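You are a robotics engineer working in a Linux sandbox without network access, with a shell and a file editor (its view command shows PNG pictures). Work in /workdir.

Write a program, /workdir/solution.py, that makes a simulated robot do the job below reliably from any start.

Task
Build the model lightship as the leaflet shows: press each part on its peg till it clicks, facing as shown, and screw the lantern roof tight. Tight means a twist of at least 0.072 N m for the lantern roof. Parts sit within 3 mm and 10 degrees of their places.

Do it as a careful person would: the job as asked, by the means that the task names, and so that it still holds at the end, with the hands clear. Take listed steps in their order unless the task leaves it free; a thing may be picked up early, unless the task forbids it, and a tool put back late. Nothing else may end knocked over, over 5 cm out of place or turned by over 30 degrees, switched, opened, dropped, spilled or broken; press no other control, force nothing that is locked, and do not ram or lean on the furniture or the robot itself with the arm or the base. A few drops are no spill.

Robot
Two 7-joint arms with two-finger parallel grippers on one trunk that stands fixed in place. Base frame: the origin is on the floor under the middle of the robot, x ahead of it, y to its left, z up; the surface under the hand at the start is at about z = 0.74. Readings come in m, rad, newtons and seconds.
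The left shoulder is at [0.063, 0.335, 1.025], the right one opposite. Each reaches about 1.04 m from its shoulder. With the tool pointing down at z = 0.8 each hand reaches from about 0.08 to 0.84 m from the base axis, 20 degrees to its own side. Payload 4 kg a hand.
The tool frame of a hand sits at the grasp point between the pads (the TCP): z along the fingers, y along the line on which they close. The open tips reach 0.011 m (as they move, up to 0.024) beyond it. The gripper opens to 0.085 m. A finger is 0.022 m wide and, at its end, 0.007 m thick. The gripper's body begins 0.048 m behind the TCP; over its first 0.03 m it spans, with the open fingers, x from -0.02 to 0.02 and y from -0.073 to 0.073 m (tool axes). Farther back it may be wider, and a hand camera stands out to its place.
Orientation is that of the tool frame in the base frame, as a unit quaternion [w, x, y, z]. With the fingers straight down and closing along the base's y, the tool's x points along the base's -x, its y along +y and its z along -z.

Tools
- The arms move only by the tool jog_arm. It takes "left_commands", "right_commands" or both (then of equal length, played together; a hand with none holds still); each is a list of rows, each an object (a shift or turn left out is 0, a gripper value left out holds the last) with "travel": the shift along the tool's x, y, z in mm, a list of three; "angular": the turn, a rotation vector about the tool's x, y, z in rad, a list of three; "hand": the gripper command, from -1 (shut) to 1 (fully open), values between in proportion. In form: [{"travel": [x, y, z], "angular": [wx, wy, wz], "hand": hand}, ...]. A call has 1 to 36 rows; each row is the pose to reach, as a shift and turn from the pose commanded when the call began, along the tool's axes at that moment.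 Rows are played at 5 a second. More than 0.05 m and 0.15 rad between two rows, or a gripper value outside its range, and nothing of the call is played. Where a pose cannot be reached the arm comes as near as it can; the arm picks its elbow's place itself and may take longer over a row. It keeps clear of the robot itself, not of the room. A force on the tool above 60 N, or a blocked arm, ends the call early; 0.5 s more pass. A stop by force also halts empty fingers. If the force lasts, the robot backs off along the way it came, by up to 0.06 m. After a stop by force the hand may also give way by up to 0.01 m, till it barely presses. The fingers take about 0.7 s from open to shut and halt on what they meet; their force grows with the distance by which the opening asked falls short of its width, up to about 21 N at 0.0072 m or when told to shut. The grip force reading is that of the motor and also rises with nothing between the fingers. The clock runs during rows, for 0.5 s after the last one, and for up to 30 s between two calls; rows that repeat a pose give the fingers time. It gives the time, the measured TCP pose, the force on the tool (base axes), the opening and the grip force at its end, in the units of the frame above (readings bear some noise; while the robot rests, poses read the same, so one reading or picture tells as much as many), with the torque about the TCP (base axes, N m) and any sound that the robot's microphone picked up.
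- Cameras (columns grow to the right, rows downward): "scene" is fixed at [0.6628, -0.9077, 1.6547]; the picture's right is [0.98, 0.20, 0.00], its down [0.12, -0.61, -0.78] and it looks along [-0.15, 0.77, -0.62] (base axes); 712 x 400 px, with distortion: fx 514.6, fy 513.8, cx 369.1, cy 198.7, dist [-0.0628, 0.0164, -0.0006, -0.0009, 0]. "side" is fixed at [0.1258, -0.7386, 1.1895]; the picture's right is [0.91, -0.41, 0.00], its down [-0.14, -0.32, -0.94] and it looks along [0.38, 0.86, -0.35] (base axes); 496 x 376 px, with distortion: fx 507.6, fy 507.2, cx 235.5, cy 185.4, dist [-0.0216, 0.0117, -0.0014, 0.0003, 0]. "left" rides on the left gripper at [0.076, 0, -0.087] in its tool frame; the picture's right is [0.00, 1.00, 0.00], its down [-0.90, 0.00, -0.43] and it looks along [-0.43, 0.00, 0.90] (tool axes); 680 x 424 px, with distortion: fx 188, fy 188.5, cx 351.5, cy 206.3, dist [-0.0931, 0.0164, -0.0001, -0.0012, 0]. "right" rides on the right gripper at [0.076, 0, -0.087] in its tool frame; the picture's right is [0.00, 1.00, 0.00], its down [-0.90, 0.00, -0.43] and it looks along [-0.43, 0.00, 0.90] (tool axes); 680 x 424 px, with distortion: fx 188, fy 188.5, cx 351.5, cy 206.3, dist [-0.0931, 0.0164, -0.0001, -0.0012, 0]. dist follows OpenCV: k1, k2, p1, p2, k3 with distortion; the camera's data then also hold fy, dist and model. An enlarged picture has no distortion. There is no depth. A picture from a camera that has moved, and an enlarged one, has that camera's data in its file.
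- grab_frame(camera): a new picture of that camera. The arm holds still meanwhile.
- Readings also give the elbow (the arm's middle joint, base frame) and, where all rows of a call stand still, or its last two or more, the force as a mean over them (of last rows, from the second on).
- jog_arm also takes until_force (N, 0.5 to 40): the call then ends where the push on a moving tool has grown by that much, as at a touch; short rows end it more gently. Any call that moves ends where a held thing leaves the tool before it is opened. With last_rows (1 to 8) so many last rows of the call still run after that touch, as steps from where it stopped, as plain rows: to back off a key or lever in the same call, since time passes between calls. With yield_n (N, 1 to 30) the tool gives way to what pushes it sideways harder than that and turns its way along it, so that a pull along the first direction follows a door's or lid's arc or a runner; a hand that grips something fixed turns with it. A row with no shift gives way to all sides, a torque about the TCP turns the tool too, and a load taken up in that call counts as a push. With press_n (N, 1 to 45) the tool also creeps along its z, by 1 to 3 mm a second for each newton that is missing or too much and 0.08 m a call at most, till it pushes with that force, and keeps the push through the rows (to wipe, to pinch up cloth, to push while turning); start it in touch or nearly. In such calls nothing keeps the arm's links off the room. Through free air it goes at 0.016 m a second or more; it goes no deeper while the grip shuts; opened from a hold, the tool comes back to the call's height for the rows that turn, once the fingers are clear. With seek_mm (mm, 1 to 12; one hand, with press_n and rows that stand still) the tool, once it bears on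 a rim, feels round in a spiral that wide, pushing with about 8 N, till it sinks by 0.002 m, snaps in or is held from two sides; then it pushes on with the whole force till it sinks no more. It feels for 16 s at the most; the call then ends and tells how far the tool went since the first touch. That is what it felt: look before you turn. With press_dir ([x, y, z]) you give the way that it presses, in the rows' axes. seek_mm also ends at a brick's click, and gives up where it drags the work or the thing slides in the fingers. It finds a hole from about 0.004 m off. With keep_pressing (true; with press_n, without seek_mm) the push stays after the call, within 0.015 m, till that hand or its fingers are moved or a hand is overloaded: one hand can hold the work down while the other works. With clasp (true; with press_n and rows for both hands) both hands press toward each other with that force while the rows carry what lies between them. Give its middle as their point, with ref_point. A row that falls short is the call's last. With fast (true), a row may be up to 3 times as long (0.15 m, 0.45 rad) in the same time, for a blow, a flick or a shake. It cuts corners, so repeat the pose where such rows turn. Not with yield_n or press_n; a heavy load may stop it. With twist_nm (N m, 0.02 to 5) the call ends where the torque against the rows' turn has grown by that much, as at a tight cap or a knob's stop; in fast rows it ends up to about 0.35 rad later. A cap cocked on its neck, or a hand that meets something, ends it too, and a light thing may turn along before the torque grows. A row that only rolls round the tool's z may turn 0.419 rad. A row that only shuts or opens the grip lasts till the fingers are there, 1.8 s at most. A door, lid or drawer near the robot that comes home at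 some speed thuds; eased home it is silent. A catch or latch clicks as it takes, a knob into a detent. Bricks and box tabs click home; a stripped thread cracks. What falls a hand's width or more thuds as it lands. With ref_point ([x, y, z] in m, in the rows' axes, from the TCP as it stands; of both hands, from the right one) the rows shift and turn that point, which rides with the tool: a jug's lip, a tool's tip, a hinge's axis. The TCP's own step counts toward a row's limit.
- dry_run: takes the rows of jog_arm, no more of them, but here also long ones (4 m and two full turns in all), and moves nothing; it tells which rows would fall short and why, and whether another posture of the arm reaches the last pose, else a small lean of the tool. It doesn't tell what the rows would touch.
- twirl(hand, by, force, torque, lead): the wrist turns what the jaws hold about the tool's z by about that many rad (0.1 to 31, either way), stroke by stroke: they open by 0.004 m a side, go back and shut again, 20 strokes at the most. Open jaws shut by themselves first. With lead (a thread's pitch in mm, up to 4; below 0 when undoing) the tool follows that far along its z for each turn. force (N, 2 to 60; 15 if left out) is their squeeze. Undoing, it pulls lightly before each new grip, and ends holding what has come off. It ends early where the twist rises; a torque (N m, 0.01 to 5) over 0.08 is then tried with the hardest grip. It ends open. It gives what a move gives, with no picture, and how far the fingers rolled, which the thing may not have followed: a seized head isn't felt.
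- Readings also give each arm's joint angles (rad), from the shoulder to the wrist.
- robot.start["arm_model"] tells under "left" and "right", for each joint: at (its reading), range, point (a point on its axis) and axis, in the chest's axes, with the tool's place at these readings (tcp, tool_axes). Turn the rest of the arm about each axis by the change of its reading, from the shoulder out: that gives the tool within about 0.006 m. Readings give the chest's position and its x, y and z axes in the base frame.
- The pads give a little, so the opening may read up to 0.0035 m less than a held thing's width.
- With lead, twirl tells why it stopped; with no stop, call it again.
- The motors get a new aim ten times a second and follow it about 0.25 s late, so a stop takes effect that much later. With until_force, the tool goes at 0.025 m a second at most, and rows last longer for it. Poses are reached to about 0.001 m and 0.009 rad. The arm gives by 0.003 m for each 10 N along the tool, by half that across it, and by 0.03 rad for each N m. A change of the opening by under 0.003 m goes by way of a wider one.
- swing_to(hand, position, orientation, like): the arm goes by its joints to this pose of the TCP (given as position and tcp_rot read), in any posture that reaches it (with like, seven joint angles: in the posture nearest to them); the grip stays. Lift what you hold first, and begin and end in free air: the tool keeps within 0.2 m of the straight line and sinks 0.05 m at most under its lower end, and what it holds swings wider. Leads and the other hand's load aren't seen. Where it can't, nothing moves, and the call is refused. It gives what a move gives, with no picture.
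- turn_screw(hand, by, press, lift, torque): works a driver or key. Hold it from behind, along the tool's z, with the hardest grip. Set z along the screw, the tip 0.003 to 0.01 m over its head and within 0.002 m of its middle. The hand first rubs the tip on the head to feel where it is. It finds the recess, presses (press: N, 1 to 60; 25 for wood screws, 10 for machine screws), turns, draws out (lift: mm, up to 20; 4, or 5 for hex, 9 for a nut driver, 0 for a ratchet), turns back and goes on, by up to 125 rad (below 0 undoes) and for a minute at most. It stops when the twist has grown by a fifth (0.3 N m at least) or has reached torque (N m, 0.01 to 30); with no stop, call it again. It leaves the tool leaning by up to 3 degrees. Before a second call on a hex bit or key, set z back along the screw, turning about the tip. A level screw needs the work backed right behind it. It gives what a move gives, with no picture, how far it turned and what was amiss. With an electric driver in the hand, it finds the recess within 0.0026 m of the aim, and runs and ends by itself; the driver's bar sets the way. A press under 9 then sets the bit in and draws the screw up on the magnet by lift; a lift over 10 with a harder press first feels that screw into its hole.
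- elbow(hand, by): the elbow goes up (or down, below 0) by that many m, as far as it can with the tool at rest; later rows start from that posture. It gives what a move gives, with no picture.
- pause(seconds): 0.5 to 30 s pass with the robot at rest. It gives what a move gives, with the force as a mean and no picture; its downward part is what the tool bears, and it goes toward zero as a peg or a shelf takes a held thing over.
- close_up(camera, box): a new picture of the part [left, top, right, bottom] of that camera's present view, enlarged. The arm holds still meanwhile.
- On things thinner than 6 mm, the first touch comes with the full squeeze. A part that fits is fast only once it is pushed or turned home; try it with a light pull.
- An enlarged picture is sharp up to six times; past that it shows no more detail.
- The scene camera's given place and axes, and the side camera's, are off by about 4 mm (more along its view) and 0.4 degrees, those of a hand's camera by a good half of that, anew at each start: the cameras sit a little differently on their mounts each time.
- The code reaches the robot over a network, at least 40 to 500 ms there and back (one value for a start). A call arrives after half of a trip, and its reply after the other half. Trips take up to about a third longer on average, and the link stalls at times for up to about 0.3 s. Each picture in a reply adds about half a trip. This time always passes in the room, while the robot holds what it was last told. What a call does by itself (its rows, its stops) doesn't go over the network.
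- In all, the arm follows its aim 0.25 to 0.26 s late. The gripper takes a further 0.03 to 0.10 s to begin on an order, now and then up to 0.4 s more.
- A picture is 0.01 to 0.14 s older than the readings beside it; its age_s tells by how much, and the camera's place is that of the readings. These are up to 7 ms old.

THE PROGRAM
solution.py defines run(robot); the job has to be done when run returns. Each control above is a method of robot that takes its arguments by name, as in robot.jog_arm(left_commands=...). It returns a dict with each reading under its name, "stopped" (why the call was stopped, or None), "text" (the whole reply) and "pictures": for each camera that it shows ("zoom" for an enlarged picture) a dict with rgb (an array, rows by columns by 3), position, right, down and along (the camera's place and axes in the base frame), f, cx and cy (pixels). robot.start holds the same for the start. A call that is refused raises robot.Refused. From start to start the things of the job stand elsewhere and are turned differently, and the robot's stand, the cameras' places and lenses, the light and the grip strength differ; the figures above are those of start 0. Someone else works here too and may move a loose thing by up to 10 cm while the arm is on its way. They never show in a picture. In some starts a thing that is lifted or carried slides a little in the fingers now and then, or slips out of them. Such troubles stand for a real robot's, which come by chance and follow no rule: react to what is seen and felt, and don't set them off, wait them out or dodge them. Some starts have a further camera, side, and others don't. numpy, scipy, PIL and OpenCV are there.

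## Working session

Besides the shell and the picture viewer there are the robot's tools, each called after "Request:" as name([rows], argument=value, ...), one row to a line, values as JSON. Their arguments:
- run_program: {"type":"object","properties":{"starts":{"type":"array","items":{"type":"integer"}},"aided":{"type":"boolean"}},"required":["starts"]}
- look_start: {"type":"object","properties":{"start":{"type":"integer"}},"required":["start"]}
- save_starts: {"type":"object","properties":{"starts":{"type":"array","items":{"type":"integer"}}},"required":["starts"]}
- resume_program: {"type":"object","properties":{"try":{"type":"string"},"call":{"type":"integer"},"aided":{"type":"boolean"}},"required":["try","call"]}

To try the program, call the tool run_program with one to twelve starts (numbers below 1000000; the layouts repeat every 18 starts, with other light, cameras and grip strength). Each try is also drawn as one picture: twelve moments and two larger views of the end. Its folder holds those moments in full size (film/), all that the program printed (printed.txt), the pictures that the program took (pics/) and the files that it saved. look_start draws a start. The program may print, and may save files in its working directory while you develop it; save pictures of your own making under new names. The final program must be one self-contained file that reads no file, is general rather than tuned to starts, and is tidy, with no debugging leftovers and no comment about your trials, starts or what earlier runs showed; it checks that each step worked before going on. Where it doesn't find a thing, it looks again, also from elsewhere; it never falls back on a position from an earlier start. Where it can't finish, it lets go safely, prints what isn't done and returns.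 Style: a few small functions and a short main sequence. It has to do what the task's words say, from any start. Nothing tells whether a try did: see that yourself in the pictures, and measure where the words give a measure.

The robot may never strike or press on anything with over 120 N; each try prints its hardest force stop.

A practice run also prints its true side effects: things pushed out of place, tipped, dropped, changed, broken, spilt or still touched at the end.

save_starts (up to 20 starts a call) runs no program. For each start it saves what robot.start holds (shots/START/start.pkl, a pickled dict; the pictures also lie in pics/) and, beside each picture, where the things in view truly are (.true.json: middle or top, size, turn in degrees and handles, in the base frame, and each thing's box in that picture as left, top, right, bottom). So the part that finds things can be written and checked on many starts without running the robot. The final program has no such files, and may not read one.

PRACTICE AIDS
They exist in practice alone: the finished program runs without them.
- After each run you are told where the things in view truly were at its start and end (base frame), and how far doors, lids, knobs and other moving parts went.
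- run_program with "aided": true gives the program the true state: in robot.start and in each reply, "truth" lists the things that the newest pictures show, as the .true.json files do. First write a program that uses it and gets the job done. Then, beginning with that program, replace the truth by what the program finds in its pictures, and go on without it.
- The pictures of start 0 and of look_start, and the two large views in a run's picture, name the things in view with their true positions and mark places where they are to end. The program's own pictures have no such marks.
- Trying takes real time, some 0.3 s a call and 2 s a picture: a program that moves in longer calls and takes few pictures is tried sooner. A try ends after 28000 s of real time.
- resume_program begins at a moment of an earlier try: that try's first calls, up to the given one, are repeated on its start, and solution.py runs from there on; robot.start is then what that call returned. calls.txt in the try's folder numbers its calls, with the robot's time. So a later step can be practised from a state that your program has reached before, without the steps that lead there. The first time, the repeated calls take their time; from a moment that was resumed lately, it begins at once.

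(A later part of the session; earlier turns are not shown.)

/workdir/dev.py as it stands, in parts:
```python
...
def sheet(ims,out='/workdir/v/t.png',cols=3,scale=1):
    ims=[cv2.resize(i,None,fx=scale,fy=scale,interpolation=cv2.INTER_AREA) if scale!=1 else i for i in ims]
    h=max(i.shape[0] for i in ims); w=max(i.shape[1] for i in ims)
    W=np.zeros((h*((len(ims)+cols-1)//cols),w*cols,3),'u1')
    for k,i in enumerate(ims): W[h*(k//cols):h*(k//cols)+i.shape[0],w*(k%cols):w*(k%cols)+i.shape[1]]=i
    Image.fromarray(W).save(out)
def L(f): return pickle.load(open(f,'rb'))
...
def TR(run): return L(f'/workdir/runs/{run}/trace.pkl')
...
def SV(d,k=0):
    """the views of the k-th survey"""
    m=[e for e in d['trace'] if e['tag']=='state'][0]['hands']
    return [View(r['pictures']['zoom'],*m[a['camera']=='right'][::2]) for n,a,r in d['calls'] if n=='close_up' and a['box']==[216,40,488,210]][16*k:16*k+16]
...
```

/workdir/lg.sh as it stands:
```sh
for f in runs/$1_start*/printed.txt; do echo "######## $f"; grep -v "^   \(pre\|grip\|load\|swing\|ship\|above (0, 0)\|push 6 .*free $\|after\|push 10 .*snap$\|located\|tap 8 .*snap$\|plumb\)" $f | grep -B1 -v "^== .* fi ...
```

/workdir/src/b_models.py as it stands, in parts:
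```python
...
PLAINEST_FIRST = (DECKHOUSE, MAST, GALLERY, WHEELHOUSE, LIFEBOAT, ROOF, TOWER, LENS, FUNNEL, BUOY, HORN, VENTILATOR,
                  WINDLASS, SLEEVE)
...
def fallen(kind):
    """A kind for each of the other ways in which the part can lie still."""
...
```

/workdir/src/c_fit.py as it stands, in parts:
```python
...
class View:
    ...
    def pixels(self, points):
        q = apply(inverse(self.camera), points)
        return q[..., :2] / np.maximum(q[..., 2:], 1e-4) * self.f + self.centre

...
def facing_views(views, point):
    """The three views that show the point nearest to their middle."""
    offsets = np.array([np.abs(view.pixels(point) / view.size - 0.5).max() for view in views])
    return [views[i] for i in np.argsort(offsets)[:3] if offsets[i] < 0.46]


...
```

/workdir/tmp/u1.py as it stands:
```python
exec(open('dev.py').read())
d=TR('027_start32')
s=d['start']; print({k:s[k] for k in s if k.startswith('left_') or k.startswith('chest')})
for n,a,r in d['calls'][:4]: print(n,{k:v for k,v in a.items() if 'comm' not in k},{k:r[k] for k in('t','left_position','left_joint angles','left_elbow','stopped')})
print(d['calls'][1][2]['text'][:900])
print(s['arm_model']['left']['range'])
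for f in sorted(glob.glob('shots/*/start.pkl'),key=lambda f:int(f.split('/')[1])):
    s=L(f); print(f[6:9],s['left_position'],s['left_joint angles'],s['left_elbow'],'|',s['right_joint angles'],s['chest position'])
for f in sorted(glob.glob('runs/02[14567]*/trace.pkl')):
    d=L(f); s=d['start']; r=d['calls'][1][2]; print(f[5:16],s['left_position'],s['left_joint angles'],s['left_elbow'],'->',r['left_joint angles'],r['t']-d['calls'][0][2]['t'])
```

```bash
cd /workdir; export OMP_NUM_THREADS=1 OPENBLAS_NUM_THREADS=1; python tmp/u1.py 2>&1 | cut -c1-260; cat dev.py | head -60
```

```text
{'left_position': [0.4636, 0.2839, 1.0613], 'left_tcp_rot': [0.0, -0.001, 1.0, 0.0], 'left_wrist_force': [0.0, 0.8, -1.5], 'left_moment': [0.0, -0.02, 0.02], 'left_opening': 0.0851, 'left_finger_force': 0.1, 'left_joint angles': [2.353, -0.787, 1.396, 1.566, 0
swing_to {'hand': 'right', 'position': [0.36, -0.38, 1.08], 'orientation': [6.123233995736766e-17, 1.0, 0.0, 0.0], 'like': [0.09999999999999999, 0.2, 0.0, 1.6, 0, 1.35, 0]} {'t': 7.7, 'left_position': [0.4636, 0.2839, 1.0614], 'left_joint angles': [2.351, -0.7
swing_to {'hand': 'left', 'position': [0.36, 0.33999999999999997, 1.08], 'orientation': [6.123233995736766e-17, 1.0, 0.0, 0.0], 'like': [0.2, 0.2, 0.2, 1.6, 0, 1.35, 0]} {'t': 10.6, 'left_position': [0.4527, 0.293, 1.0858], 'left_joint angles': [2.225, -0.672,
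jog_arm {} {'t': 15.8, 'left_position': [0.3074, 0.357, 1.0653], 'left_joint angles': [1.035, -0.304, 0.866, 1.95, 0.227, 1.384, 0.248], 'left_elbow': [0.0037, 0.4381, 1.4274], 'stopped': None}
jog_arm {} {'t': 17.7, 'left_position': [0.2805, 0.3701, 1.0591], 'left_joint angles': [0.833, -0.326, 0.721, 2.009, 0.218, 1.386, -0.18], 'left_elbow': [-0.0245, 0.4304, 1.4256], 'stopped': None}
t: 10.6
left_position: [0.4527, 0.293, 1.0858]
left_tcp_rot: [0.016, -0.076, 0.997, -0.017]
left_wrist_force: [0.4, 0.5, 0.2]
left_moment: [-0.03, 0.0, 0.04]
left_opening: 0.0851
left_finger_force: 0.0
left_joint angles: [2.225, -0.672, 1.403, 1.569, 0.667, 1.628, 2.204]
left_elbow: [0.2256, 0.5264, 1.3586]
right_position: [0.36, -0.3799, 1.08]
right_tcp_rot: [0.002, 1.0, 0.0, 0.001]
right_wrist_force: [0.1, 0.4, 0.2]
right_moment: [0.04, 0.0, 0.01]
right_opening: 0.0852
right_finger_force: 0.0
right_joint angles: [-0.016, -0.017, 0.148, 1.768, 0.005, 1.389, 0.162]
right_elbow: [0.0523, -0.3333, 1.4429]
the left upper arm leant on something, up to 46 N
chest position: [0.0001, 0.0002, 1.0247]
chest axes: [[1.0, 0.0, 0.0], [0.0, 1.0, -0.0001], [0.0, 0.0001, 1.0]]
hardest press of base, trunk or arm so far: 39 N
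stops so far: 1
stopped (left hand): the arm was blocked (upper arm on somethi
[[-3.05433, 3.05433], [-2.19911, 2.19911], [-3.05433, 3.05433], [0.03491, 2.53073], [-3.05433, 3.05433], [-2.04204, 2.04204], [-3.05433, 3.05433]]
0/s [0.4573, 0.4289, 1.0243] [0.529, 0.393, 1.105, 1.644, -0.36, 1.328, -2.508] [0.2072, 0.2535, 1.409] | [0.679, 0.307, -0.105, 1.48, 0.033, 1.354, 2.356] [-0.0, 0.0, 1.0249]
1/s [0.4344, 0.3264, 1.1009] [0.874, 0.211, 1.093, 1.548, -0.188, 1.494, -2.92] [0.1288, 0.2661, 1.4351] | [0.101, 0.389, -0.606, 1.438, 0.222, 1.382, 2.428] [-0.0, 0.0, 1.0248]
2/s [0.4719, 0.2698, 1.0926] [-0.513, 0.398, -0.997, 1.396, 0.333, 1.524, 2.679] [0.1922, 0.4144, 1.4128] | [-0.312, 0.525, -0.918, 1.47, 0.421, 1.353, 2.512] [-0.0, 0.0001, 1.0249]
3/s [0.4727, 0.2681, 1.0573] [-0.271, 0.316, -0.576, 1.497, 0.173, 1.379, 2.826] [0.1818, 0.3711, 1.4267] | [-0.127, 0.548, -0.796, 1.337, 0.387, 1.412, 2.487] [-0.0, -0.0001, 1.0249]
4/s [0.4309, 0.4555, 1.0656] [-0.009, 0.201, 0.4, 1.581, -0.08, 1.375, -2.724] [0.1471, 0.3361, 1.4346] | [0.407, 0.428, -0.272, 1.389, 0.113, 1.339, 2.461] [0.0002, 0.0, 1.0247]
5/s [0.4826, 0.3402, 1.0069] [0.759, 0.485, 1.189, 1.644, -0.463, 1.33, -2.639] [0.2137, 0.1978, 1.394] | [0.414, 0.408, -0.269, 1.274, 0.106, 1.473, 2.471] [-0.0001, 0.0, 1.0248]
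6/s [0.4787, 0.2569, 1.0167] [-0.326, 0.393, -0.712, 1.569, 0.264, 1.278, 2.717] [0.2096, 0.3865, 1.4163] | [0.023, 0.382, -0.681, 1.468, 0.243, 1.375, 2.426] [-0.0001, -0.0001, 1.0248]
7/s [0.5147, 0.358, 1.0185] [0.394, 0.419, 0.688, 1.499, -0.269, 1.321, -2.824] [0.2226, 0.2699, 1.4084] | [-0.187, 0.55, -0.831, 1.412, 0.407, 1.356, 2.485] [-0.0, 0.0001, 1.0248]
8/s [0.4689, 0.2746, 1.0479] [-0.215, 0.293, -0.464, 1.539, 0.133, 1.339, 2.878] [0.1727, 0.3596, 1.4265] | [0.195, 0.361, -0.48, 1.353, 0.166, 1.466, 2.477] [0.0001, 0.0, 1.0248]
9/s [0.5112, 0.3631, 1.0238] [0.518, 0.456, 0.916, 1.503, -0.365, 1.363, -2.719] [0.2285, 0.2451, 1.4004] | [0.199, 0.408, -0.518, 1.407, 0.202, 1.379, 2.421] [-0.0001, -0.0001, 1.0249]
10/ [0.4795, 0.4341, 1.0606] [0.169, 0.318, 0.583, 1.471, -0.176, 1.405, -2.723] [0.19, 0.3098, 1.4242] | [0.749, 0.363, -0.052, 1.518, 0.019, 1.26, 2.339] [0.0, -0.0, 1.0248]
11/ [0.4146, 0.1986, 1.0872] [0.024, 0.183, -0.4, 1.538, 0.072, 1.435, 2.712] [0.1341, 0.3365, 1.4383] | [0.003, 0.363, -0.663, 1.51, 0.225, 1.347, 2.457] [0.0001, -0.0001, 1.0248]
12/ [0.4372, 0.4497, 1.1008] [0.586, 0.349, 1.283, 1.487, -0.333, 1.553, -2.456] [0.1893, 0.256, 1.4196] | [0.819, 0.368, 0.014, 1.398, -0.005, 1.375, 2.337] [0.0001, -0.0001, 1.0247]
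13/ [0.5174, 0.3543, 1.0173] [0.543, 0.482, 0.939, 1.499, -0.393, 1.36, -2.717] [0.2328, 0.2344, 1.3978] | [0.759, 0.34, -0.023, 1.504, 0.009, 1.295, 2.358] [-0.0001, -0.0002, 1.0246]
14/ [0.5308, 0.312, 1.0064] [-0.532, 0.6, -0.981, 1.433, 0.499, 1.37, 2.677] [0.2551, 0.4562, 1.3747] | [0.407, 0.391, -0.262, 1.234, 0.099, 1.527, 2.487] [-0.0, -0.0, 1.0249]
15/ [0.46, 0.4265, 1.0726] [0.592, 0.396, 1.225, 1.52, -0.374, 1.487, -2.503] [0.2066, 0.2404, 1.4117] | [0.716, 0.337, -0.07, 1.532, 0.024, 1.274, 2.354] [0.0, -0.0002, 1.0248]
16/ [0.4964, 0.2213, 0.9997] [-0.225, 0.469, -0.712, 1.525, 0.314, 1.265, 2.613] [0.2399, 0.3792, 1.4013] | [-0.192, 0.304, -0.798, 1.543, 0.218, 1.386, 2.519] [0.0002, 0.0, 1.0247]
17/ [0.4307, 0.1606, 1.0627] [-0.084, 0.311, -0.698, 1.511, 0.201, 1.391, 2.515] [0.1831, 0.3468, 1.4257] | [-0.255, 0.267, -0.826, 1.513, 0.197, 1.447, 2.564] [0.0001, 0.0, 1.0248]
021_start41 [0.448, 0.3078, 1.08] [0.798, 0.243, 0.962, 1.564, -0.199, 1.438, -2.965] [0.1393, 0.2599, 1.4327] -> [0.024, -0.023, 0.063, 1.773, 0.0, 1.391, 0.038] 9.600000000000001
021_start42 [0.4777, 0.2589, 1.0619] [-0.133, 0.307, -0.415, 1.468, 0.124, 1.393, 2.855] [0.1797, 0.3522, 1.4273] -> [-0.08, -0.019, -0.047, 1.77, 0.003, 1.393, 0.035] 9.000000000000002
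024_start54 [0.4666, 0.4137, 1.0256] [0.244, 0.3, 0.604, 1.614, -0.176, 1.283, -2.752] [0.1866, 0.305, 1.4246] -> [0.161, -0.024, 0.197, 1.773, 0.002, 1.395, 0.038] 9.0
024_start56 [0.502, 0.2083, 1.0421] [-0.127, 0.435, -0.614, 1.398, 0.25, 1.386, 2.653] [0.2326, 0.357, 1.4088] -> [-0.14, -0.019, -0.103, 1.77, 0.002, 1.391, 0.035] 8.4
024_start58 [0.5262, 0.4448, 1.0495] [0.307, 0.515, 0.935, 1.34, -0.408, 1.485, -2.545] [0.2636, 0.2745, 1.3888] -> [0.22, -0.03, 0.253, 1.778, 0.003, 1.393, 0.03] 8.2
024_start61 [0.4882, 0.2388, 1.027] [-0.243, 0.401, -0.656, 1.506, 0.246, 1.316, 2.704] [0.2146, 0.375, 1.4135] -> [-0.129, -0.019, -0.091, 1.768, 0.0, 1.393, 0.038] 8.7
025_start62 [0.4969, 0.2201, 1.0162] [-0.178, 0.44, -0.641, 1.487, 0.267, 1.302, 2.655] [0.2312, 0.3682, 1.4049] -> [-0.161, -0.017, -0.124, 1.766, 0.002, 1.393, 0.038] 8.4
025_start63 [0.4033, 0.2209, 1.0951] [-0.03, 0.133, -0.387, 1.569, 0.051, 1.449, 2.78] [0.1136, 0.3381, 1.4414] -> [-0.127, -0.019, -0.087, 1.77, -0.002, 1.393, 0.042] 8.700000000000001
025_start64 [0.5195, 0.3633, 1.0917] [0.52, 0.454, 0.988, 1.297, -0.375, 1.58, -2.728] [0.2301, 0.2428, 1.3994] -> [0.26, -0.031, 0.291, 1.78, 0.005, 1.391, 0.028] 8.7
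025_start65 [0.4916, 0.2314, 1.0657] [-0.112, 0.363, -0.492, 1.395, 0.169, 1.426, 2.765] [0.2023, 0.3517, 1.4174] -> [-0.094, -0.021, -0.058, 1.772, 0.002, 1.391, 0.038] 8.6
026_start30 [0.4367, 0.45, 1.1008] [0.534, 0.307, 1.169, 1.487, -0.283, 1.532, -2.513] [0.1785, 0.2718, 1.425] -> [-0.003, -0.023, 0.037, 1.773, 0.0, 1.389, 0.038] 8.1
026_start31 [0.5057, 0.3706, 1.077] [0.497, 0.407, 0.915, 1.382, -0.319, 1.504, -2.744] [0.2145, 0.2543, 1.4084] -> [0.269, -0.031, 0.297, 1.78, 0.009, 1.391, 0.03] 8.899999999999999
027_start32 [0.4636, 0.2839, 1.0613] [2.353, -0.787, 1.396, 1.566, 0.78, 1.698, 2.239] [0.2736, 0.5309, 1.3249] -> [2.225, -0.672, 1.403, 1.569, 0.667, 1.628, 2.204] 2.8999999999999995
027_start33 [0.4822, 0.4254, 0.9964] [0.255, 0.38, 0.677, 1.625, -0.25, 1.225, -2.667] [0.2171, 0.2963, 1.4102] -> [0.166, -0.03, 0.197, 1.778, 0.005, 1.389, 0.031] 8.6
import glob,pickle,json,os,sys,time
from PIL import Image
for f in sorted(glob.glob('/workdir/src/*.py')): exec(compile(open(f).read(),f,'exec'))
np.set_printoptions(suppress=True,linewidth=200,precision=3)
def draw(view,items,covers=(),up=1):
    im=cv2.resize(view.rgb,None,fx=up,fy=up,interpolation=cv2.INTER_CUBIC) if up!=1 else view.rgb.copy()
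    for k,(shape,T) in enumerate(items):
        _,px,nn=drawn(view,seen_edges(view,shape,T,covers,1500),T)
        for p in px: cv2.circle(im,tuple(int(v) for v in ((p+.5)*up-.5)*16),14,[(255,0,255),(0,255,255),(255,255,0)][k%3],-1,cv2.LINE_AA,4)
    return im
def sheet(ims,out='/workdir/v/t.png',cols=3,scale=1):
    ims=[cv2.resize(i,None,fx=scale,fy=scale,interpolation=cv2.INTER_AREA) if scale!=1 else i for i in ims]
    h=max(i.shape[0] for i in ims); w=max(i.shape[1] for i in ims)
    W=np.zeros((h*((len(ims)+cols-1)//cols),w*cols,3),'u1')
    for k,i in enumerate(ims): W[h*(k//cols):h*(k//cols)+i.shape[0],w*(k%cols):w*(k%cols)+i.shape[1]]=i
    Image.fromarray(W).save(out)
def L(f): return pickle.load(open(f,'rb'))
def orthoim(v,x,y,z,half,S,yaw=0):
    n=np.arange(-int(half[0]/S),int(half[0]/S)+1)*S; m=np.arange(-int(half[1]/S),int(half[1]/S)+1)*S
    X,Y=np.meshgrid(n,-m)
    P=apply(upright((x,y,z),yaw),np.stack([X,Y,0*X],-1))
    px=v.pixels(P).astype('f4')
    return cv2.remap(v.rgb,px[...,0],px[...,1],cv2.INTER_CUBIC)
def grid(im,S,step=0.005):
    im=im.copy(); h,w=im.shape[:2]; cx,cy=(w-1)/2,(h-1)/2
    for k in range(-100,101):
        x=int(round(cx+k*step/S)); y=int(round(cy-k*step/S))
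        if 0<=x<w:
            im[:,x]=im[:,x]*0.7+(75 if k%2==0 else 30)
            if k%2==0: cv2.putText(im,str(round(k*step*1000)),(x+2,12),0,0.38,(255,255,0))
        if 0<=y<h:
            im[y]=im[y]*0.7+(75 if k%2==0 else 30)
            if k%2==0: cv2.putText(im,str(round(k*step*1000)),(2,y-2),0,0.38,(255,255,0))
    return im
M0L=pose(np.array([-1.341,-2.235,0.185])*1e-3,np.array([-3.765,0.059,3.417])*1e-3)
def D(s): return L(glob.glob(f'/workdir/runs/01[12]_start{s}/data.pkl')[0])
def TR(run): return L(f'/workdir/runs/{run}/trace.pkl')
def built(n): return Shape(*HULL.solids,*[s for k,p in STEPS[:n] for s in shifted(k.shape.solids,p)])
KINDS={k.name:k for k,_ in STEPS}
def VW(d,e): return View(d['calls'][e['view']][2]['pictures']['zoom'],e['mount'],e.get('cast',(0,0,0)))
def SV(d,k=0):
    """the views of the k-th survey"""
    m=[e for e in d['trace'] if e['tag']=='state'][0]['hands']
    return [View(r['pictures']['zoom'],*m[a['camera']=='right'][::2]) for n,a,r in d['calls'] if n=='close_up' and a['box']==[216,40,488,210]][16*k:16*k+16]
def FG(e): return fingers(round(e['opening']/MM)),e['tool']
_h=open('/workdir/harness.py').read(); exec(_h[_h.index('def keyof'):_h.index('def checkpoint')])
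def HANDS(n=0):
    class R: start=L(f'/workdir/shots/{n}/start.pkl')
    return [Hand(R,'left'),Hand(R,'right')]
def trace(*a,**k): pass
def OV(s):
    """old surveys, with their casts"""
    M=L('/workdir/tmp/mounts.pkl'); log=[e for e in D(s)['log'] if e['tag']=='survey']; out=[]
    for side in('left','right'):
        ps=[e['pic'] for e in log if e['side']==side]; c=np.vstack([View(p).chroma[::4,::4].reshape(-1,3) for p in ps]); g=c[(c[:,0]<-.2)&(c[:,1]-c[:,0]>.2),:2]
        out+=[View(p,M[s,side],(*(np.median(g,0)-[-.345,-.005]),0)) for p in ps]
    return out
```

Request:
save_starts(starts=[32,50,68,86,104,122,140,158,176,194,33,34,35,36,37,38,39,40,43,44])

```text
shots/32: start.pkl, pics/000_scene.true.json, pics/000_right.true.json, pics/000_left.true.json, pics/000_side.true.json
shots/50: start.pkl, pics/000_scene.true.json, pics/000_right.true.json, pics/000_left.true.json, pics/000_side.true.json
shots/68: start.pkl, pics/000_scene.true.json, pics/000_right.true.json, pics/000_left.true.json, pics/000_side.true.json
shots/86: start.pkl, pics/000_scene.true.json, pics/000_right.true.json, pics/000_left.true.json, pics/000_side.true.json
shots/104: start.pkl, pics/000_scene.true.json, pics/000_right.true.json, pics/000_left.true.json, pics/000_side.true.json
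shots/122: start.pkl, pics/000_scene.true.json, pics/000_right.true.json, pics/000_left.true.json, pics/000_side.true.json
shots/140: start.pkl, pics/000_scene.true.json, pics/000_right.true.json, pics/000_left.true.json, pics/000_side.true.json
shots/158: start.pkl, pics/000_scene.true.json, pics/000_right.true.json, pics/000_left.true.json, pics/000_side.true.json
shots/176: start.pkl, pics/000_scene.true.json, pics/000_right.true.json, pics/000_left.true.json, pics/000_side.true.json
shots/194: start.pkl, pics/000_scene.true.json, pics/000_right.true.json, pics/000_left.true.json, pics/000_side.true.json
shots/33: start.pkl, pics/000_scene.true.json, pics/000_right.true.json, pics/000_left.true.json, pics/000_side.true.json
shots/34: start.pkl, pics/000_scene.true.json, pics/000_right.true.json, pics/000_left.true.json, pics/000_side.true.json
shots/35: start.pkl, pics/000_scene.true.json, pics/000_right.true.json, pics/000_left.true.json, pics/000_side.true.json
shots/36: start.pkl, pics/000_scene.true.json, pics/000_right.true.json, pics/000_left.true.json, pics/000_side.true.json
shots/37: start.pkl, pics/000_scene.true.json, pics/000_right.true.json, pics/000_left.true.json, pics/000_side.true.json
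shots/38: start.pkl, pics/000_scene.true.json, pics/000_right.true.json, pics/000_left.true.json, pics/000_side.true.json
shots/39: start.pkl, pics/000_scene.true.json, pics/000_right.true.json, pics/000_left.true.json, pics/000_side.true.json
shots/40: start.pkl, pics/000_scene.true.json, pics/000_right.true.json, pics/000_left.true.json, pics/000_side.true.json
shots/43: start.pkl, pics/000_scene.true.json, pics/000_right.true.json, pics/000_left.true.json, pics/000_side.true.json
shots/44: start.pkl, pics/000_scene.true.json, pics/000_right.true.json, pics/000_left.true.json, pics/000_side.true.json
```

```bash
cd /workdir; export OMP_NUM_THREADS=1 OPENBLAS_NUM_THREADS=1; cat > tmp/u2.py <<'E'
exec(open('dev.py').read())
for f in sorted(glob.glob('shots/*/start.pkl'),key=lambda f:int(f.split('/')[1])):
    n=int(f.split('/')[1])
    if n<18: continue
    s=L(f); print(n,n%18,s['left_position'],s['left_joint angles'],s['left_elbow'],'|',s['right_joint angles'],s['right_elbow'])
d=TR('027_start32')
print(d['calls'][1][2]['text'][800:])
print(d['start']['arm_model']['left'])
E
python tmp/u2.py | cut -c1-1500
```

```text
32 14 [0.4636, 0.2839, 1.0613] [2.353, -0.787, 1.396, 1.566, 0.78, 1.698, 2.239] [0.2736, 0.5309, 1.3249] | [0.309, 0.374, -0.358, 1.304, 0.129, 1.487, 2.487] [0.2061, -0.2902, 1.417]
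33 15 [0.4822, 0.4254, 0.9964] [0.255, 0.38, 0.677, 1.625, -0.25, 1.225, -2.667] [0.2171, 0.2963, 1.4102] | [0.382, 0.412, -0.316, 1.279, 0.126, 1.468, 2.456] [0.2176, -0.2713, 1.4124]
34 16 [0.5193, 0.1601, 1.0369] [-0.058, 0.539, -0.716, 1.295, 0.347, 1.431, 2.508] [0.2723, 0.3472, 1.3855] | [-0.644, 0.684, -1.176, 1.424, 0.63, 1.442, 2.616] [0.2617, -0.495, 1.3509]
35 17 [0.4088, 0.2104, 1.0966] [0.026, 0.152, -0.356, 1.541, 0.054, 1.459, 2.756] [0.1208, 0.3343, 1.4438] | [0.073, 0.375, -0.607, 1.484, 0.216, 1.349, 2.447] [0.2102, -0.3245, 1.4175]
36 0 [0.439, 0.4477, 1.0776] [0.0, 0.208, 0.386, 1.532, -0.079, 1.415, -2.751] [0.1513, 0.3374, 1.4368] | [0.787, 0.374, -0.009, 1.513, 0.003, 1.255, 2.344] [0.1692, -0.2263, 1.4164]
37 1 [0.5301, 0.3982, 1.0589] [0.206, 0.424, 0.56, 1.328, -0.222, 1.452, -2.801] [0.2328, 0.3008, 1.4049] | [0.192, 0.347, -0.464, 1.354, 0.154, 1.475, 2.496] [0.2006, -0.3082, 1.419]
38 2 [0.4612, 0.2877, 1.0906] [0.963, 0.368, 1.251, 1.494, -0.349, 1.529, -2.861] [0.1586, 0.2095, 1.4149] | [-0.115, 0.319, -0.768, 1.428, 0.22, 1.484, 2.494] [0.1881, -0.3548, 1.4266]
39 3 [0.476, 0.2625, 1.0364] [-0.346, 0.368, -0.719, 1.534, 0.246, 1.332, 2.744] [0.1948, 0.388, 1.4213] | [0.33, 0.412, -0.377, 1.335, 0.148, 1.421, 2.443] [0.2202, -0.2827, 1.4093]
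40 4 [0.4918, 0.3892, 1.0906] [0.55, 0.405, 1.063, 1.389, -0.353, 1.548, -2.656] [0.2111, 0.2492, 1.4082] | [0.785, 0.375, -0.028, 1.454, 0.01, 1.312, 2.327] [0.1752, -0.2214, 1.4177]
43 7 [0.4533, 0.2998, 1.0509] [-0.387, 0.267, -0.6, 1.583, 0.154, 1.339, 2.908] [0.1558, 0.3764, 1.4323] | [0.014, 0.358, -0.653, 1.489, 0.218, 1.368, 2.463] [0.205, -0.3349, 1.4209]
44 8 [0.4257, 0.174, 1.0796] [-0.012, 0.25, -0.541, 1.499, 0.129, 1.428, 2.609] [0.1621, 0.3395, 1.4324] | [-0.014, 0.527, -0.635, 1.306, 0.307, 1.407, 2.536] [0.2674, -0.3392, 1.3904]
50 14 [0.4698, 0.2737, 1.0716] [-0.328, 0.309, -0.639, 1.471, 0.185, 1.421, 2.826] [0.1769, 0.376, 1.4281] | [0.754, 0.278, 0.012, 1.365, -0.003, 1.499, 2.4] [0.1509, -0.256, 1.4255]
68 14 [0.4861, 0.3531, 1.0397] [0.71, 0.449, 1.162, 1.555, -0.415, 1.412, -2.658] [0.2082, 0.2146, 1.4002] | [0.593, 0.286, -0.185, 1.531, 0.056, 1.33, 2.358] [0.1595, -0.2669, 1.4285]
86 14 [0.4713, 0.4137, 1.0695] [0.606, 0.428, 1.23, 1.501, -0.403, 1.494, -2.517] [0.215, 0.2351, 1.4034] | [0.339, 0.384, -0.326, 1.332, 0.12, 1.447, 2.484] [0.2095, -0.2839, 1.4148]
104 14 [0.5098, 0.4236, 1.0261] [0.19, 0.408, 0.599, 1.466, -0.232, 1.339, -2.719] [0.2282, 0.3052, 1.4128] | [0.173, 0.368, -0.508, 1.386, 0.178, 1.433, 2.466] [0.2064, -0.3103, 1.421]
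122 14 [0.4977, 0.3785, 0.9932] [0.387, 0.41, 0.723, 1.607, -0.284, 1.23, -2.751] [0.222, 0.275, 1.4092] | [0.22, 0.36, -0.454, 1.316, 0.155, 1.501, 2.482] [0.2019, -0.3045, 1.4195]
140 14 [0.4686, 0.2756, 1.0418] [-0.637, 0.506, -1.204, 1.543, 0.475, 1.419, 2.545] [0.2171, 0.4576, 1.3971] | [0.394, 0.407, -0.286, 1.314, 0.113, 1.436, 2.47] [0.2145, -0.2725, 1.4118]
158 14 [0.4402, 0.3192, 1.0539] [-0.892, 0.607, -1.543, 1.607, 0.607, 1.524, 2.464] [0.1983, 0.5199, 1.372] | [0.021, 0.545, -0.625, 1.276, 0.312, 1.417, 2.519] [0.279, -0.3322, 1.3855]
176 14 [0.452, 0.302, 1.0488] [-0.785, 0.506, -1.326, 1.585, 0.494, 1.44, 2.564] [0.194, 0.4755, 1.3926] | [0.168, 0.63, -0.546, 1.239, 0.319, 1.356, 2.447] [0.3032, -0.295, 1.3702]
194 14 [0.5144, 0.3585, 1.0587] [-0.745, 0.653, -1.292, 1.356, 0.625, 1.576, 2.665] [0.2393, 0.5071, 1.3628] | [0.145, 0.611, -0.583, 1.189, 0.325, 1.431, 2.454] [0.296, -0.3004, 1.3704]
k or arm so far: 39 N
stops so far: 1
stopped (left hand): the arm was blocked (upper arm on something outside); the commanded pose is now the measured one
{'at': [2.3527, -0.78732, 1.39539, 1.56521, 0.78034, 1.69838, 2.23856], 'range': [[-3.05433, 3.05433], [-2.19911, 2.19911], [-3.05433, 3.05433], [0.03491, 2.53073], [-3.05433, 3.05433], [-2.04204, 2.04204], [-3.05433, 3.05433]], 'point': [[0.06, 0.33, -0.1284], [0.0638, 0.3262, 0.0], [0.1734, 0.4275, 0.1485], [0.2745, 0.5309, 0.3014], [0.3987, 0.3663, 0.3324], [0.4637, 0.2838, 0.3459], [0.4636, 0.2836, 0.1785]], 'axis': [[0.0, 0.0, -1.0], [0.7096, -0.7046, 0.0], [0.4992, 0.5028, 0.7057], [0.6134, 0.3701, -0.6976], [0.6148, -0.7783, 0.1276], [0.7847, 0.6198, 0.0001], [0.0003, -0.0002, -1.0]], 'slides': [False, False, False, False, False, False, False], 'tcp': [0.4636, 0.2836, 0.0364], 'tool_axes': [[-1.0, -0.0007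, -0.0003], [-0.0007, 1.0, -0.0002], [0.0003, -0.0002, -1.0]]}
```

```bash
cd /workdir; grep -H "slipped\|has slid\|not where\|missed the\|met something\|does not\|is not" runs/*/printed.txt | grep -v "02[67]_" | cut -c1-150 | head -60; ls runs | wc -l; bash lg.sh 025 | grep -A40 start63 | head -70
```

```text
runs/013_start8/printed.txt:the windlass does not go home
runs/015_start26/printed.txt:the fingers missed the fog horn
runs/016_start20/printed.txt:the wheelhouse does not go home
runs/016_start21/printed.txt:the beacon lens does not go home
runs/016_start22/printed.txt:the funnel does not go home
runs/016_start23/printed.txt:the fingers met something beside the lifeboat
runs/016_start23/printed.txt:the lantern sleeve does not go home
runs/021_start41/printed.txt:the lantern roof is not where it was
runs/022_start41/printed.txt:mishap the fingers met something beside the wheelhouse
runs/023_start41/printed.txt:mishap the fingers missed the buoy
runs/024_start58/printed.txt:the buoy has slid in the fingers
runs/025_start62/printed.txt:the fingers met something beside the railed gallery
runs/025_start62/printed.txt:the fingers met something beside the railed gallery
runs/025_start62/printed.txt:the fingers met something beside the railed gallery
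runs/025_start63/printed.txt:the windlass slipped out of the fingers
runs/025_start63/printed.txt:the fingers missed the windlass
runs/025_start63/printed.txt:the fingers missed the windlass
runs/025_start63/printed.txt:the fingers missed the windlass
runs/025_start65/printed.txt:the wheelhouse slipped out of the fingers
62
######## runs/025_start63/printed.txt
   scene ship [583.7 4.7] -94.0 wall 0.478 missing [] fallen [] t 55.7 real 333
== 0 windlass call 42 t 55.7 real 335 left final cost 7.2 tilt 8.0 w [16.0 23.0] head -34.0 176.0 at [416.1 223.6]
   ! 55 jog_arm stopped in row 8 (left hand): the held thing left the tool; the commanded pose is now the measured one {'heard': 'thud'}
the windlass slipped out of the fingers
   finds 0.26 windlass [492.3 129.5 740.0] 0.22 ('windlass', 0) [493.9 131.2 740.0] 0.12 ('windlass', 1) [492.8 127.9 740.0]
   scene ship [583.7 4.6] -94.0 wall 0.478 missing [] fallen [] t 156.4 real 596
== 0 windlass call 97 t 156.4 real 597 right final cost 3.0 tilt 0.0 w [16.0 30.0] head 136.3 -4.0 at [492.3 129.5]
the fingers missed the windlass
   finds 0.29 windlass [490.4 127.3 740.0] 0.21 ('windlass', 0) [489.1 125.9 740.0] 0.13 ('windlass', 1) [488.7 128.4 740.0]
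   scene ship [583.7 4.7] -94.0 wall 0.478 missing [] fallen [] t 262.1 real 838
== 0 windlass call 147 t 262.1 real 838 left final cost 3.2 tilt 8.0 w [16.0 30.0] head -41.1 -4.0 at [490.4 127.3]
the fingers missed the windlass
   finds 0.27 windlass [488.2 125.3 740.0] 0.22 ('windlass', 0) [489.8 126.7 740.0] 0.13 ('windlass', 1) [488.6 124.0 740.0]
   scene ship [583.8 4.7] -94.0 wall 0.478 missing [] fallen [] t 360.4 real 1134
== 0 windlass call 196 t 360.4 real 1134 right final cost 3.2 tilt 0.0 w [16.0 30.0] head -42.7 -4.0 at [488.2 125.3]
the fingers missed the windlass
halted
calls 203 t 412.7 real 1187 cpu 633 {'jog_arm': 263, 'close_up': 113, 'pause': 5, 'twirl': 0, 'swing_to': 26, 'elbow': 0} max elbow y 0.3619
######## runs/025_start64/printed.txt
   scene ship [471.6 98.3] -89.8 wall 0.526 missing [] fallen [] t 53.0 real 367
== 3 ventilator call 116 t 209.7 real 552 left final cost 7.5 tilt 16.0 w [13.6 27.6] head 36.1 0.2 at [241.0 409.6]
no clear way 6.0
== 10 railed gallery call 313 t 527.8 real 945 left final cost 0.7 tilt 0.0 w [46.0 60.0] head -60.0 -29.7 at [343.3 -103.0]
   push 6 [-0.2 0.1 -0.2] F [-1.3, 0.2, 0.5]  
== 13 lantern roof call 405 t 668.0 real 1166 right final cost 2.1 tilt 0.0 w [29.6 43.6] head 30.0 45.3 at [300.2 -177.4]
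   push 6 [0.8 -0.5 2.0] F [0.4, 1.0, 0.1]  
   twirl z [166.7] M [0.0, 0.01, 0.02] {'stopped': None, 'fingers rolled': 15.882, 'strokes': 6}
   twirl z [167.6] M [-0.01, -0.02, 0.0] {'stopped': 'the twist at the wrist rose to the torque asked for', 'fingers rolled': 2.985, 'strokes': 4}
== 15 mast call 470 t 866.4 real 1525 left final cost 2.1 tilt 0.0 w [12.0 26.0] head -45.0 -14.6 at [507.5 -189.9]
   ! 482 jog_arm  {'left hand out of reach, approached as far as the arm can': 'row 4 (row 4: joint 4 at its end (1 is at the shoulder); short by 0.01 m and 0.0 rad)'}
== 16 mast call 496 t 916.7 real 1607 right final cost 0.1 tilt 0.0 w [12.0 26.0] head 15.0 45.2 at [443.4 -190.0]
calls 529 t 969.7 real 1687 cpu 236 {'jog_arm': 865, 'close_up': 133, 'pause': 83, 'twirl': 195, 'swing_to': 20, 'elbow': 0} max elbow y 0.3787
######## runs/025_start65/printed.txt
   finds 0.15 lantern sleeve [377.5 -322.2 740.0] 0.11 lantern sleeve [697.2 -452.8 740.0]
   scene ship [497.8 19.9] -92.3 wall 0.478 missing [] fallen [] t 53.3 real 365
== 6 fog horn call 208 t 358.6 real 739 left final cost 4.4 tilt 8.0 w [18.5 32.5] head 27.9 -2.3 at [556.5 350.0]
   tuck elbow y 0.307 -> 0.250 call 211
== 8 wheelhouse call 265 t 457.7 real 856 left final cost 0.5 tilt 0.0 w [34.0 48.0] head -35.1 -92.3 at [325.6 1.7]
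   ! 276 jog_arm stopped in row 9 (left hand): the held thing left the tool; the commanded pose is now the measured one {'heard': 'thud'}
the wheelhouse slipped out of the fingers
```

```bash
cd /workdir; bash lg.sh 027 200 | grep -v "finds\|tuck" | cut -c1-210 | head -120
```

```text
######## runs/027_start32/printed.txt
ORDER [14, -1, 6, 7, 8, 4]
   ! 2 swing_to stopped (left hand): the arm was blocked (upper arm on something outside); the commanded pose is now the measured one {'the left upper arm leant on something, up to 46 N': '', 'stopped
   scene ship [506.7 128.0] -89.8 wall 0.574 missing [] fallen [] t 73.2 real 150
== 0 buoy call 43 t 73.2 real 151 right final cost 0.7 tilt 0.0 w [18.0 32.0] head 45.0 30.2 at [287.3 -97.0]
DROP at [357.2 -75.5 125.7]
   ! 54 jog_arm  {'heard': 'thud'}
the buoy slipped out of the fingers
   TRUE []
   scene ship [506.7 128.1] -89.8 wall 0.574 missing [] fallen [(('buoy', 0), '[421.2 45.5 740.0]')] t 187.5 real 347
== 0 buoy call 96 t 187.5 real 403 right RELAY cost 41.0 tilt 0.0 w [38.1 52.1] head 4.2 120.0 at [421.2 45.5]
   down None [0.0 -0.8 -0.1] F [-0.1, 1.0, 1.0]  thud
== 0 buoy call 116 t 264.8 real 472 left RELAY cost 12.3 tilt 40.0 w [17.9 31.9] head -0.0 -150.0 at [270.7 -49.7]
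   ! 135 elbow  {'left hand out of reach, approached as far as the arm can': 'row 1'}
   down None [0.2 0.4 -1.1] F [0.7, 0.6, 0.7]  
== 2 fog horn call 203 t 480.6 real 732 left final cost 4.8 tilt 8.0 w [18.5 32.5] head -122.7 -0.0 at [364.7 130.0]
DROP at [459.6 183.8 125.7]
the fog horn slipped out of the fingers
   TRUE [('[342.0 74.0 747.0]', 90)]
   scene ship [506.7 128.1] -89.8 wall 0.574 missing [] fallen [(('fog horn', 0), '[341.0 73.3 740.0]')] t 601.8 real 998
== 2 fog horn call 260 t 601.8 real 1018 left RELAY cost 18.2 tilt 0.0 w [21.6 35.6] head 9.2 -150.0 at [341.0 73.3]
   ! 273 elbow  {'left hand out of reach, approached as far as the arm can': 'row 1'}
   down None [0.3 -0.2 -0.0] F [0.2, -0.7, -0.4]  snap
== 2 fog horn call 280 t 705.4 real 1127 left RELAY cost 12.8 tilt 40.0 w [21.6 35.6] head 30.0 -165.0 at [269.6 -50.0]
   ! 296 elbow  {'left hand out of reach, approached as far as the arm can': 'row 1'}
   down None [-0.0 -0.1 -2.3] F [0.5, -1.0, -0.2]  snap
== 3 funnel call 340 t 922.0 real 1402 left final cost 1.5 tilt 0.0 w [19.0 33.0] head 0.0 -90.0 at [345.5 351.3]
DROP at [402.4 292.2 125.7]
   ! 352 jog_arm  {'heard': 'thud'}
the funnel slipped out of the fingers
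   TRUE [('[399.0 296.0 761.0]', 0)]
   scene ship [506.7 128.1] -89.8 wall 0.574 missing [] fallen [] t 1019.1 real 1569
== 4 wheelhouse call 423 t 1113.0 real 1659 left final cost 0.7 tilt 0.0 w [34.0 48.0] head -54.9 -90.1 at [264.5 49.7]
DROP at [425.8 121.6 126.2]
   ! 435 jog_arm  {'heard': 'thud'}
the wheelhouse slipped out of the fingers
   TRUE [('[400.0 96.0 751.0]', 0)]
   scene ship [506.7 128.1] -89.8 wall 0.574 missing [] fallen [] t 1218.5 real 1869
== 5 lifeboat call 507 t 1317.4 real 1969 left final cost 0.5 tilt 0.0 w [15.6 29.6] head 23.9 -89.9 at [453.4 445.0]
DROP at [481.7 383.8 126.2]
   ! 520 jog_arm  {'heard': 'thud'}
the lifeboat slipped out of the fingers
   TRUE [('[290.0 333.0 747.0]', 0), ('[404.0 275.0 747.0]', 146)]
   scene ship [506.8 128.0] -89.8 wall 0.574 missing [] fallen [] t 1419.5 real 2165
== 5 lifeboat call 562 t 1419.5 real 2176 left final cost 5.0 tilt 16.0 w [15.6 29.6] head 52.2 90.2 at [290.2 332.8]
halted
calls 587 t 1503.0 real 2257 cpu 870 {'jog_arm': 1013, 'close_up': 265, 'pause': 66, 'twirl': 0, 'swing_to': 35, 'elbow': 7} max elbow y 0.5309
######## runs/027_start33/printed.txt
ORDER [15, 9, 10, 11, 12, 13]
   scene ship [555.4 114.5] -90.2 wall 0.526 missing [] fallen [] t 55.8 real 138
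== 0 mast call 42 t 55.8 real 139 left final cost 2.9 tilt 0.0 w [12.0 26.0] head -45.0 -0.2 at [492.4 -190.8]
DROP at [520.9 25.9 125.7]
the mast slipped out of the fingers
   TRUE [('[478.0 -70.0 753.0]', 102)]
   scene ship [555.7 114.8] -90.2 wall 0.526 missing ['mast'] fallen [(('ventilator', 4), '[443.4 16.3 740.0]')] t 151.9 real 353
== 1 light tower call 122 t 225.0 real 419 left final cost 0.4 tilt 0.0 w [24.5 38.5] head 15.0 -30.6 at [356.4 420.0]
DROP at [458.8 239.6 169.7]
   ! 134 jog_arm  {'heard': 'thud'}
the light tower slipped out of the fingers
   TRUE [('[449.0 257.0 793.0]', 0)]
   scene ship [555.7 114.5] -90.2 wall 0.526 missing ['mast'] fallen [(('ventilator', 4), '[443.4 16.0 740.0]')] t 299.0 real 622
== 2 railed gallery call 200 t 374.3 real 709 left final cost 0.8 tilt 0.0 w [46.0 60.0] head -60.0 -30.8 at [392.5 -108.4]
DROP at [492.0 29.6 182.6]
   ! 214 jog_arm  {'heard': 'thud'}
the railed gallery slipped out of the fingers
   TRUE [('[480.0 22.0 755.0]', 24)]
   scene ship [555.7 114.4] -90.2 wall 0.526 missing ['mast'] fallen [(('railed gallery', 0), '[478.7 22.0 740.0]'), (('ventilator', 4), '[443.5 15.9 740.0]')] t 451.4 real 909
== 2 railed gallery call 256 t 451.4 real 1064
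no railed gallery is in sight and in reach
   TRUE [('[480.0 22.0 755.0]', 24)]
   scene ship [555.8 114.5] -90.2 wall 0.526 missing ['mast'] fallen [(('railed gallery', 0), '[478.9 21.7 740.0]'), (('ventilator', 4), '[443.6 15.8 740.0]')] t 520.9 real 1249
== 2 railed gallery call 292 t 520.9 real 1389
no railed gallery is in sight and in reach
LOST railed gallery
not mounted: beacon lens, lantern sleeve, lantern roof, windlass, deckhouse, ventilator, ventilator, lifeboat, lifeboat, fog horn, funnel, wheelhouse, buoy, mast
calls 292 t 520.9 real 1389 cpu 830 {'jog_arm': 363, 'close_up': 151, 'pause': 16, 'twirl': 0, 'swing_to': 26, 'elbow': 0} max elbow y 0.3661
```

```bash
cd /workdir; export OMP_NUM_THREADS=1 OPENBLAS_NUM_THREADS=1; cat tmp/w5.py; cat tmp/w4.py; cat > tmp/v1.py <<'E'
exec(open('dev.py').read())
d=TR('027_start33')
vs=SV(d,3)
P=np.array([.478,-.03,.75])
ims=[]
for v in facing_views(vs,P):
    c=v.pixels(P).astype(int); print(v.eye,c,v.size)
    x0,y0=np.clip(c-[200,130],0,v.size-[400,260])
    ims.append(cv2.resize(v.rgb[y0:y0+260,x0:x0+400],None,fx=2,fy=2,interpolation=cv2.INTER_CUBIC))
sheet(ims,cols=2)
E
python tmp/v1.py
```

```text
exec(open('dev.py').read())
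# redo the k-th survey's search
r=sys.argv[1]; d=TR(r); ev=[e for e in d['trace'] if e['tag']=='scene']
def trace(tag,**k):
    if tag=='finds' and k['finds']:
        f=sorted(k['finds'],key=lambda x:-x[0])
        if f[0][0]<.4 or any(p.kind.lean for _,p in f): print('  %.0fs'%(time.time()-t0),' '.join(f'{s:.2f} {keyof(p.kind)} {(p.pose[:3,3]*1e3).round()}' for s,p in f[:6]),flush=True)
for k in map(int,sys.argv[2:]):
    sc=unpack(ev[k]['scene']); sc.mishaps=1; sc.flops=[Move(part=Thing(HULL,None,DECKHOUSE))]; t0=time.time(); print('survey',k,sc.steps[0][0].name)
    if r=='026_start30' and k>5: sc.ship.shape=Shape(*HULL.solids,*[s for i,(kk,p) in enumerate(STEPS[:5]) if i!=3 and i<len(STEPS)-len(sc.steps) for s in shifted(kk.shape.solids,p)])
    sc.find_parts(SV(d,k)); print([(keyof(p.kind),(p.pose[:3,3]*1e3).round()) for p in sc.parts if p.kind.lean or p.pose[2,3]>.75])
exec(open('dev.py').read())
hands=HANDS()
for r in sys.argv[1:]:
    d=TR(r); seen=set()
    for e in d['trace']:
        if e['tag']!='state': continue
        sc=unpack(e['scene'])
        if not sc.steps: continue
        for p in sc.loose(sc.steps[0][0]):
            key=(keyof(p.kind),*(p.pose[:3,3]*50).round())
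            if key in seen or not(p.kind.lean or p.pose[2,3]>.75) or p.pose[2,3]>.78: continue
            seen.add(key); t0=time.time(); m=plan(hands,sc,p); g=m.grasp
            print(r,e['call'],keyof(p.kind),p.pose[:3,3],'%.0fs'%(time.time()-t0),*([] if g is None else ['cost %.1f'%m.cost,g.hand.side,'up' if lean_of(m.goal)>.5 else 'final' if m.final else 'relay','tilt %.0f'%np.degrees(np.pi-lean_of(g.tool)),'skew %.0f'%np.degrees(np.arcsin(g.tool[0,1])),'tip',apply(g.tool,[0,0,.024])*1e3,g.opening]),flush=True)
[ 0.507 -0.044  1.147] [319 252] [680 423]
[0.503 0.122 1.142] [513 248] [680 423]
[ 0.508 -0.263  1.149] [ 75 251] [680 423]
```

View /workdir/v/t.png

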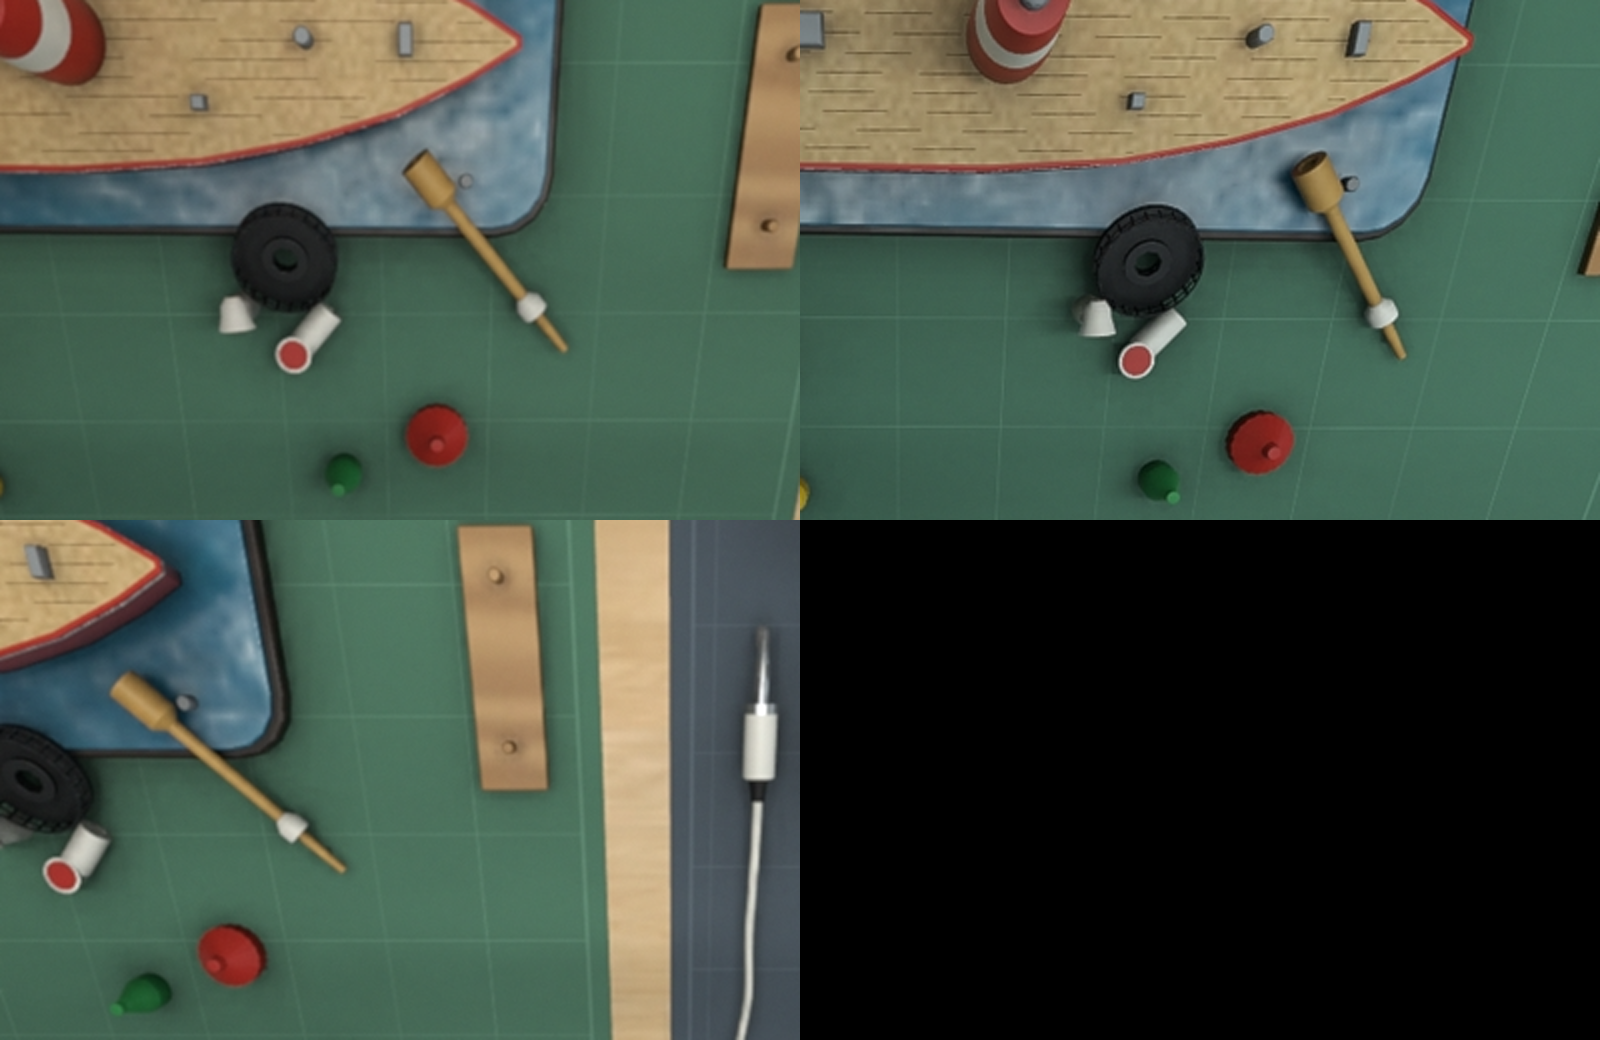

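```bash
cd /workdir; export OMP_NUM_THREADS=1 OPENBLAS_NUM_THREADS=1; rm -rf src_old5; cp -r src src_old5; cat ed.py; cat > tmp/w6.py <<'E'
exec(open('dev.py').read())
for k in PLAINEST_FIRST:
    print(k.name,'up L %.0f'%(np.ptp(k.shape.corners[:,0])*1e3),[(round(np.degrees(w.lean)),(np.ptp(w.shape.corners,axis=0)*1e3).round().astype(int).tolist(),len(w.grips)) for w in fallen(k)])
E
python tmp/w6.py
```

```text
def sub(f,a,b):
    f='/workdir/'+(f if '/' in f or f=='harness.py' else 'src/'+f); s=open(f).read(); assert s.count(a)==1,(f,a,s.count(a)); open(f,'w').write(s.replace(a,b))
def span(f,a,b,new):
    f='/workdir/'+(f if '/' in f or f=='harness.py' else 'src/'+f); s=open(f).read(); i=s.index(a); j=s.index(b,i+1) if b else len(s); open(f,'w').write(s[:i]+new+s[j:])
deckhouse up L 84 [(100, [47, 85, 37], 19), (100, [47, 85, 37], 19), (100, [85, 41, 30], 34), (53, [30, 84, 40], 12), (53, [30, 84, 40], 12), (38, [30, 40, 84], 12), (38, [30, 40, 84], 12)]
mast up L 14 [(91, [108, 14, 14], 17)]
railed gallery up L 46 [(100, [46, 46, 11], 19)]
wheelhouse up L 26 [(69, [34, 26, 22], 14), (64, [24, 34, 26], 10), (55, [24, 26, 34], 10)]
lifeboat up L 45 [(66, [16, 45, 15], 7), (69, [16, 45, 15], 7), (69, [18, 45, 17], 8)]
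lantern roof up L 30 [(88, [30, 29, 29], 12), (69, [30, 30, 24], 12)]
light tower up L 31 [(92, [108, 30, 30], 31)]
beacon lens up L 16 [(81, [19, 16, 16], 8)]
funnel up L 19 [(89, [42, 19, 19], 17), (69, [19, 19, 42], 8)]
buoy up L 18 [(89, [34, 18, 20], 13)]
fog horn up L 19 [(90, [34, 20, 17], 14), (90, [34, 20, 17], 14), (90, [34, 18, 18], 14), (90, [34, 18, 18], 14), (72, [39, 18, 21], 16), (89, [34, 18, 21], 14), (89, [34, 18, 21], 14)]
ventilator up L 14 [(90, [34, 15, 16], 14), (90, [34, 15, 16], 14), (90, [34, 17, 17], 14), (90, [34, 17, 17], 14), (90, [34, 16, 14], 14)]
windlass up L 16 [(67, [20, 24, 16], 9), (56, [20, 16, 24], 9)]
lantern sleeve up L 25 [(69, [26, 25, 25], 11)]
```

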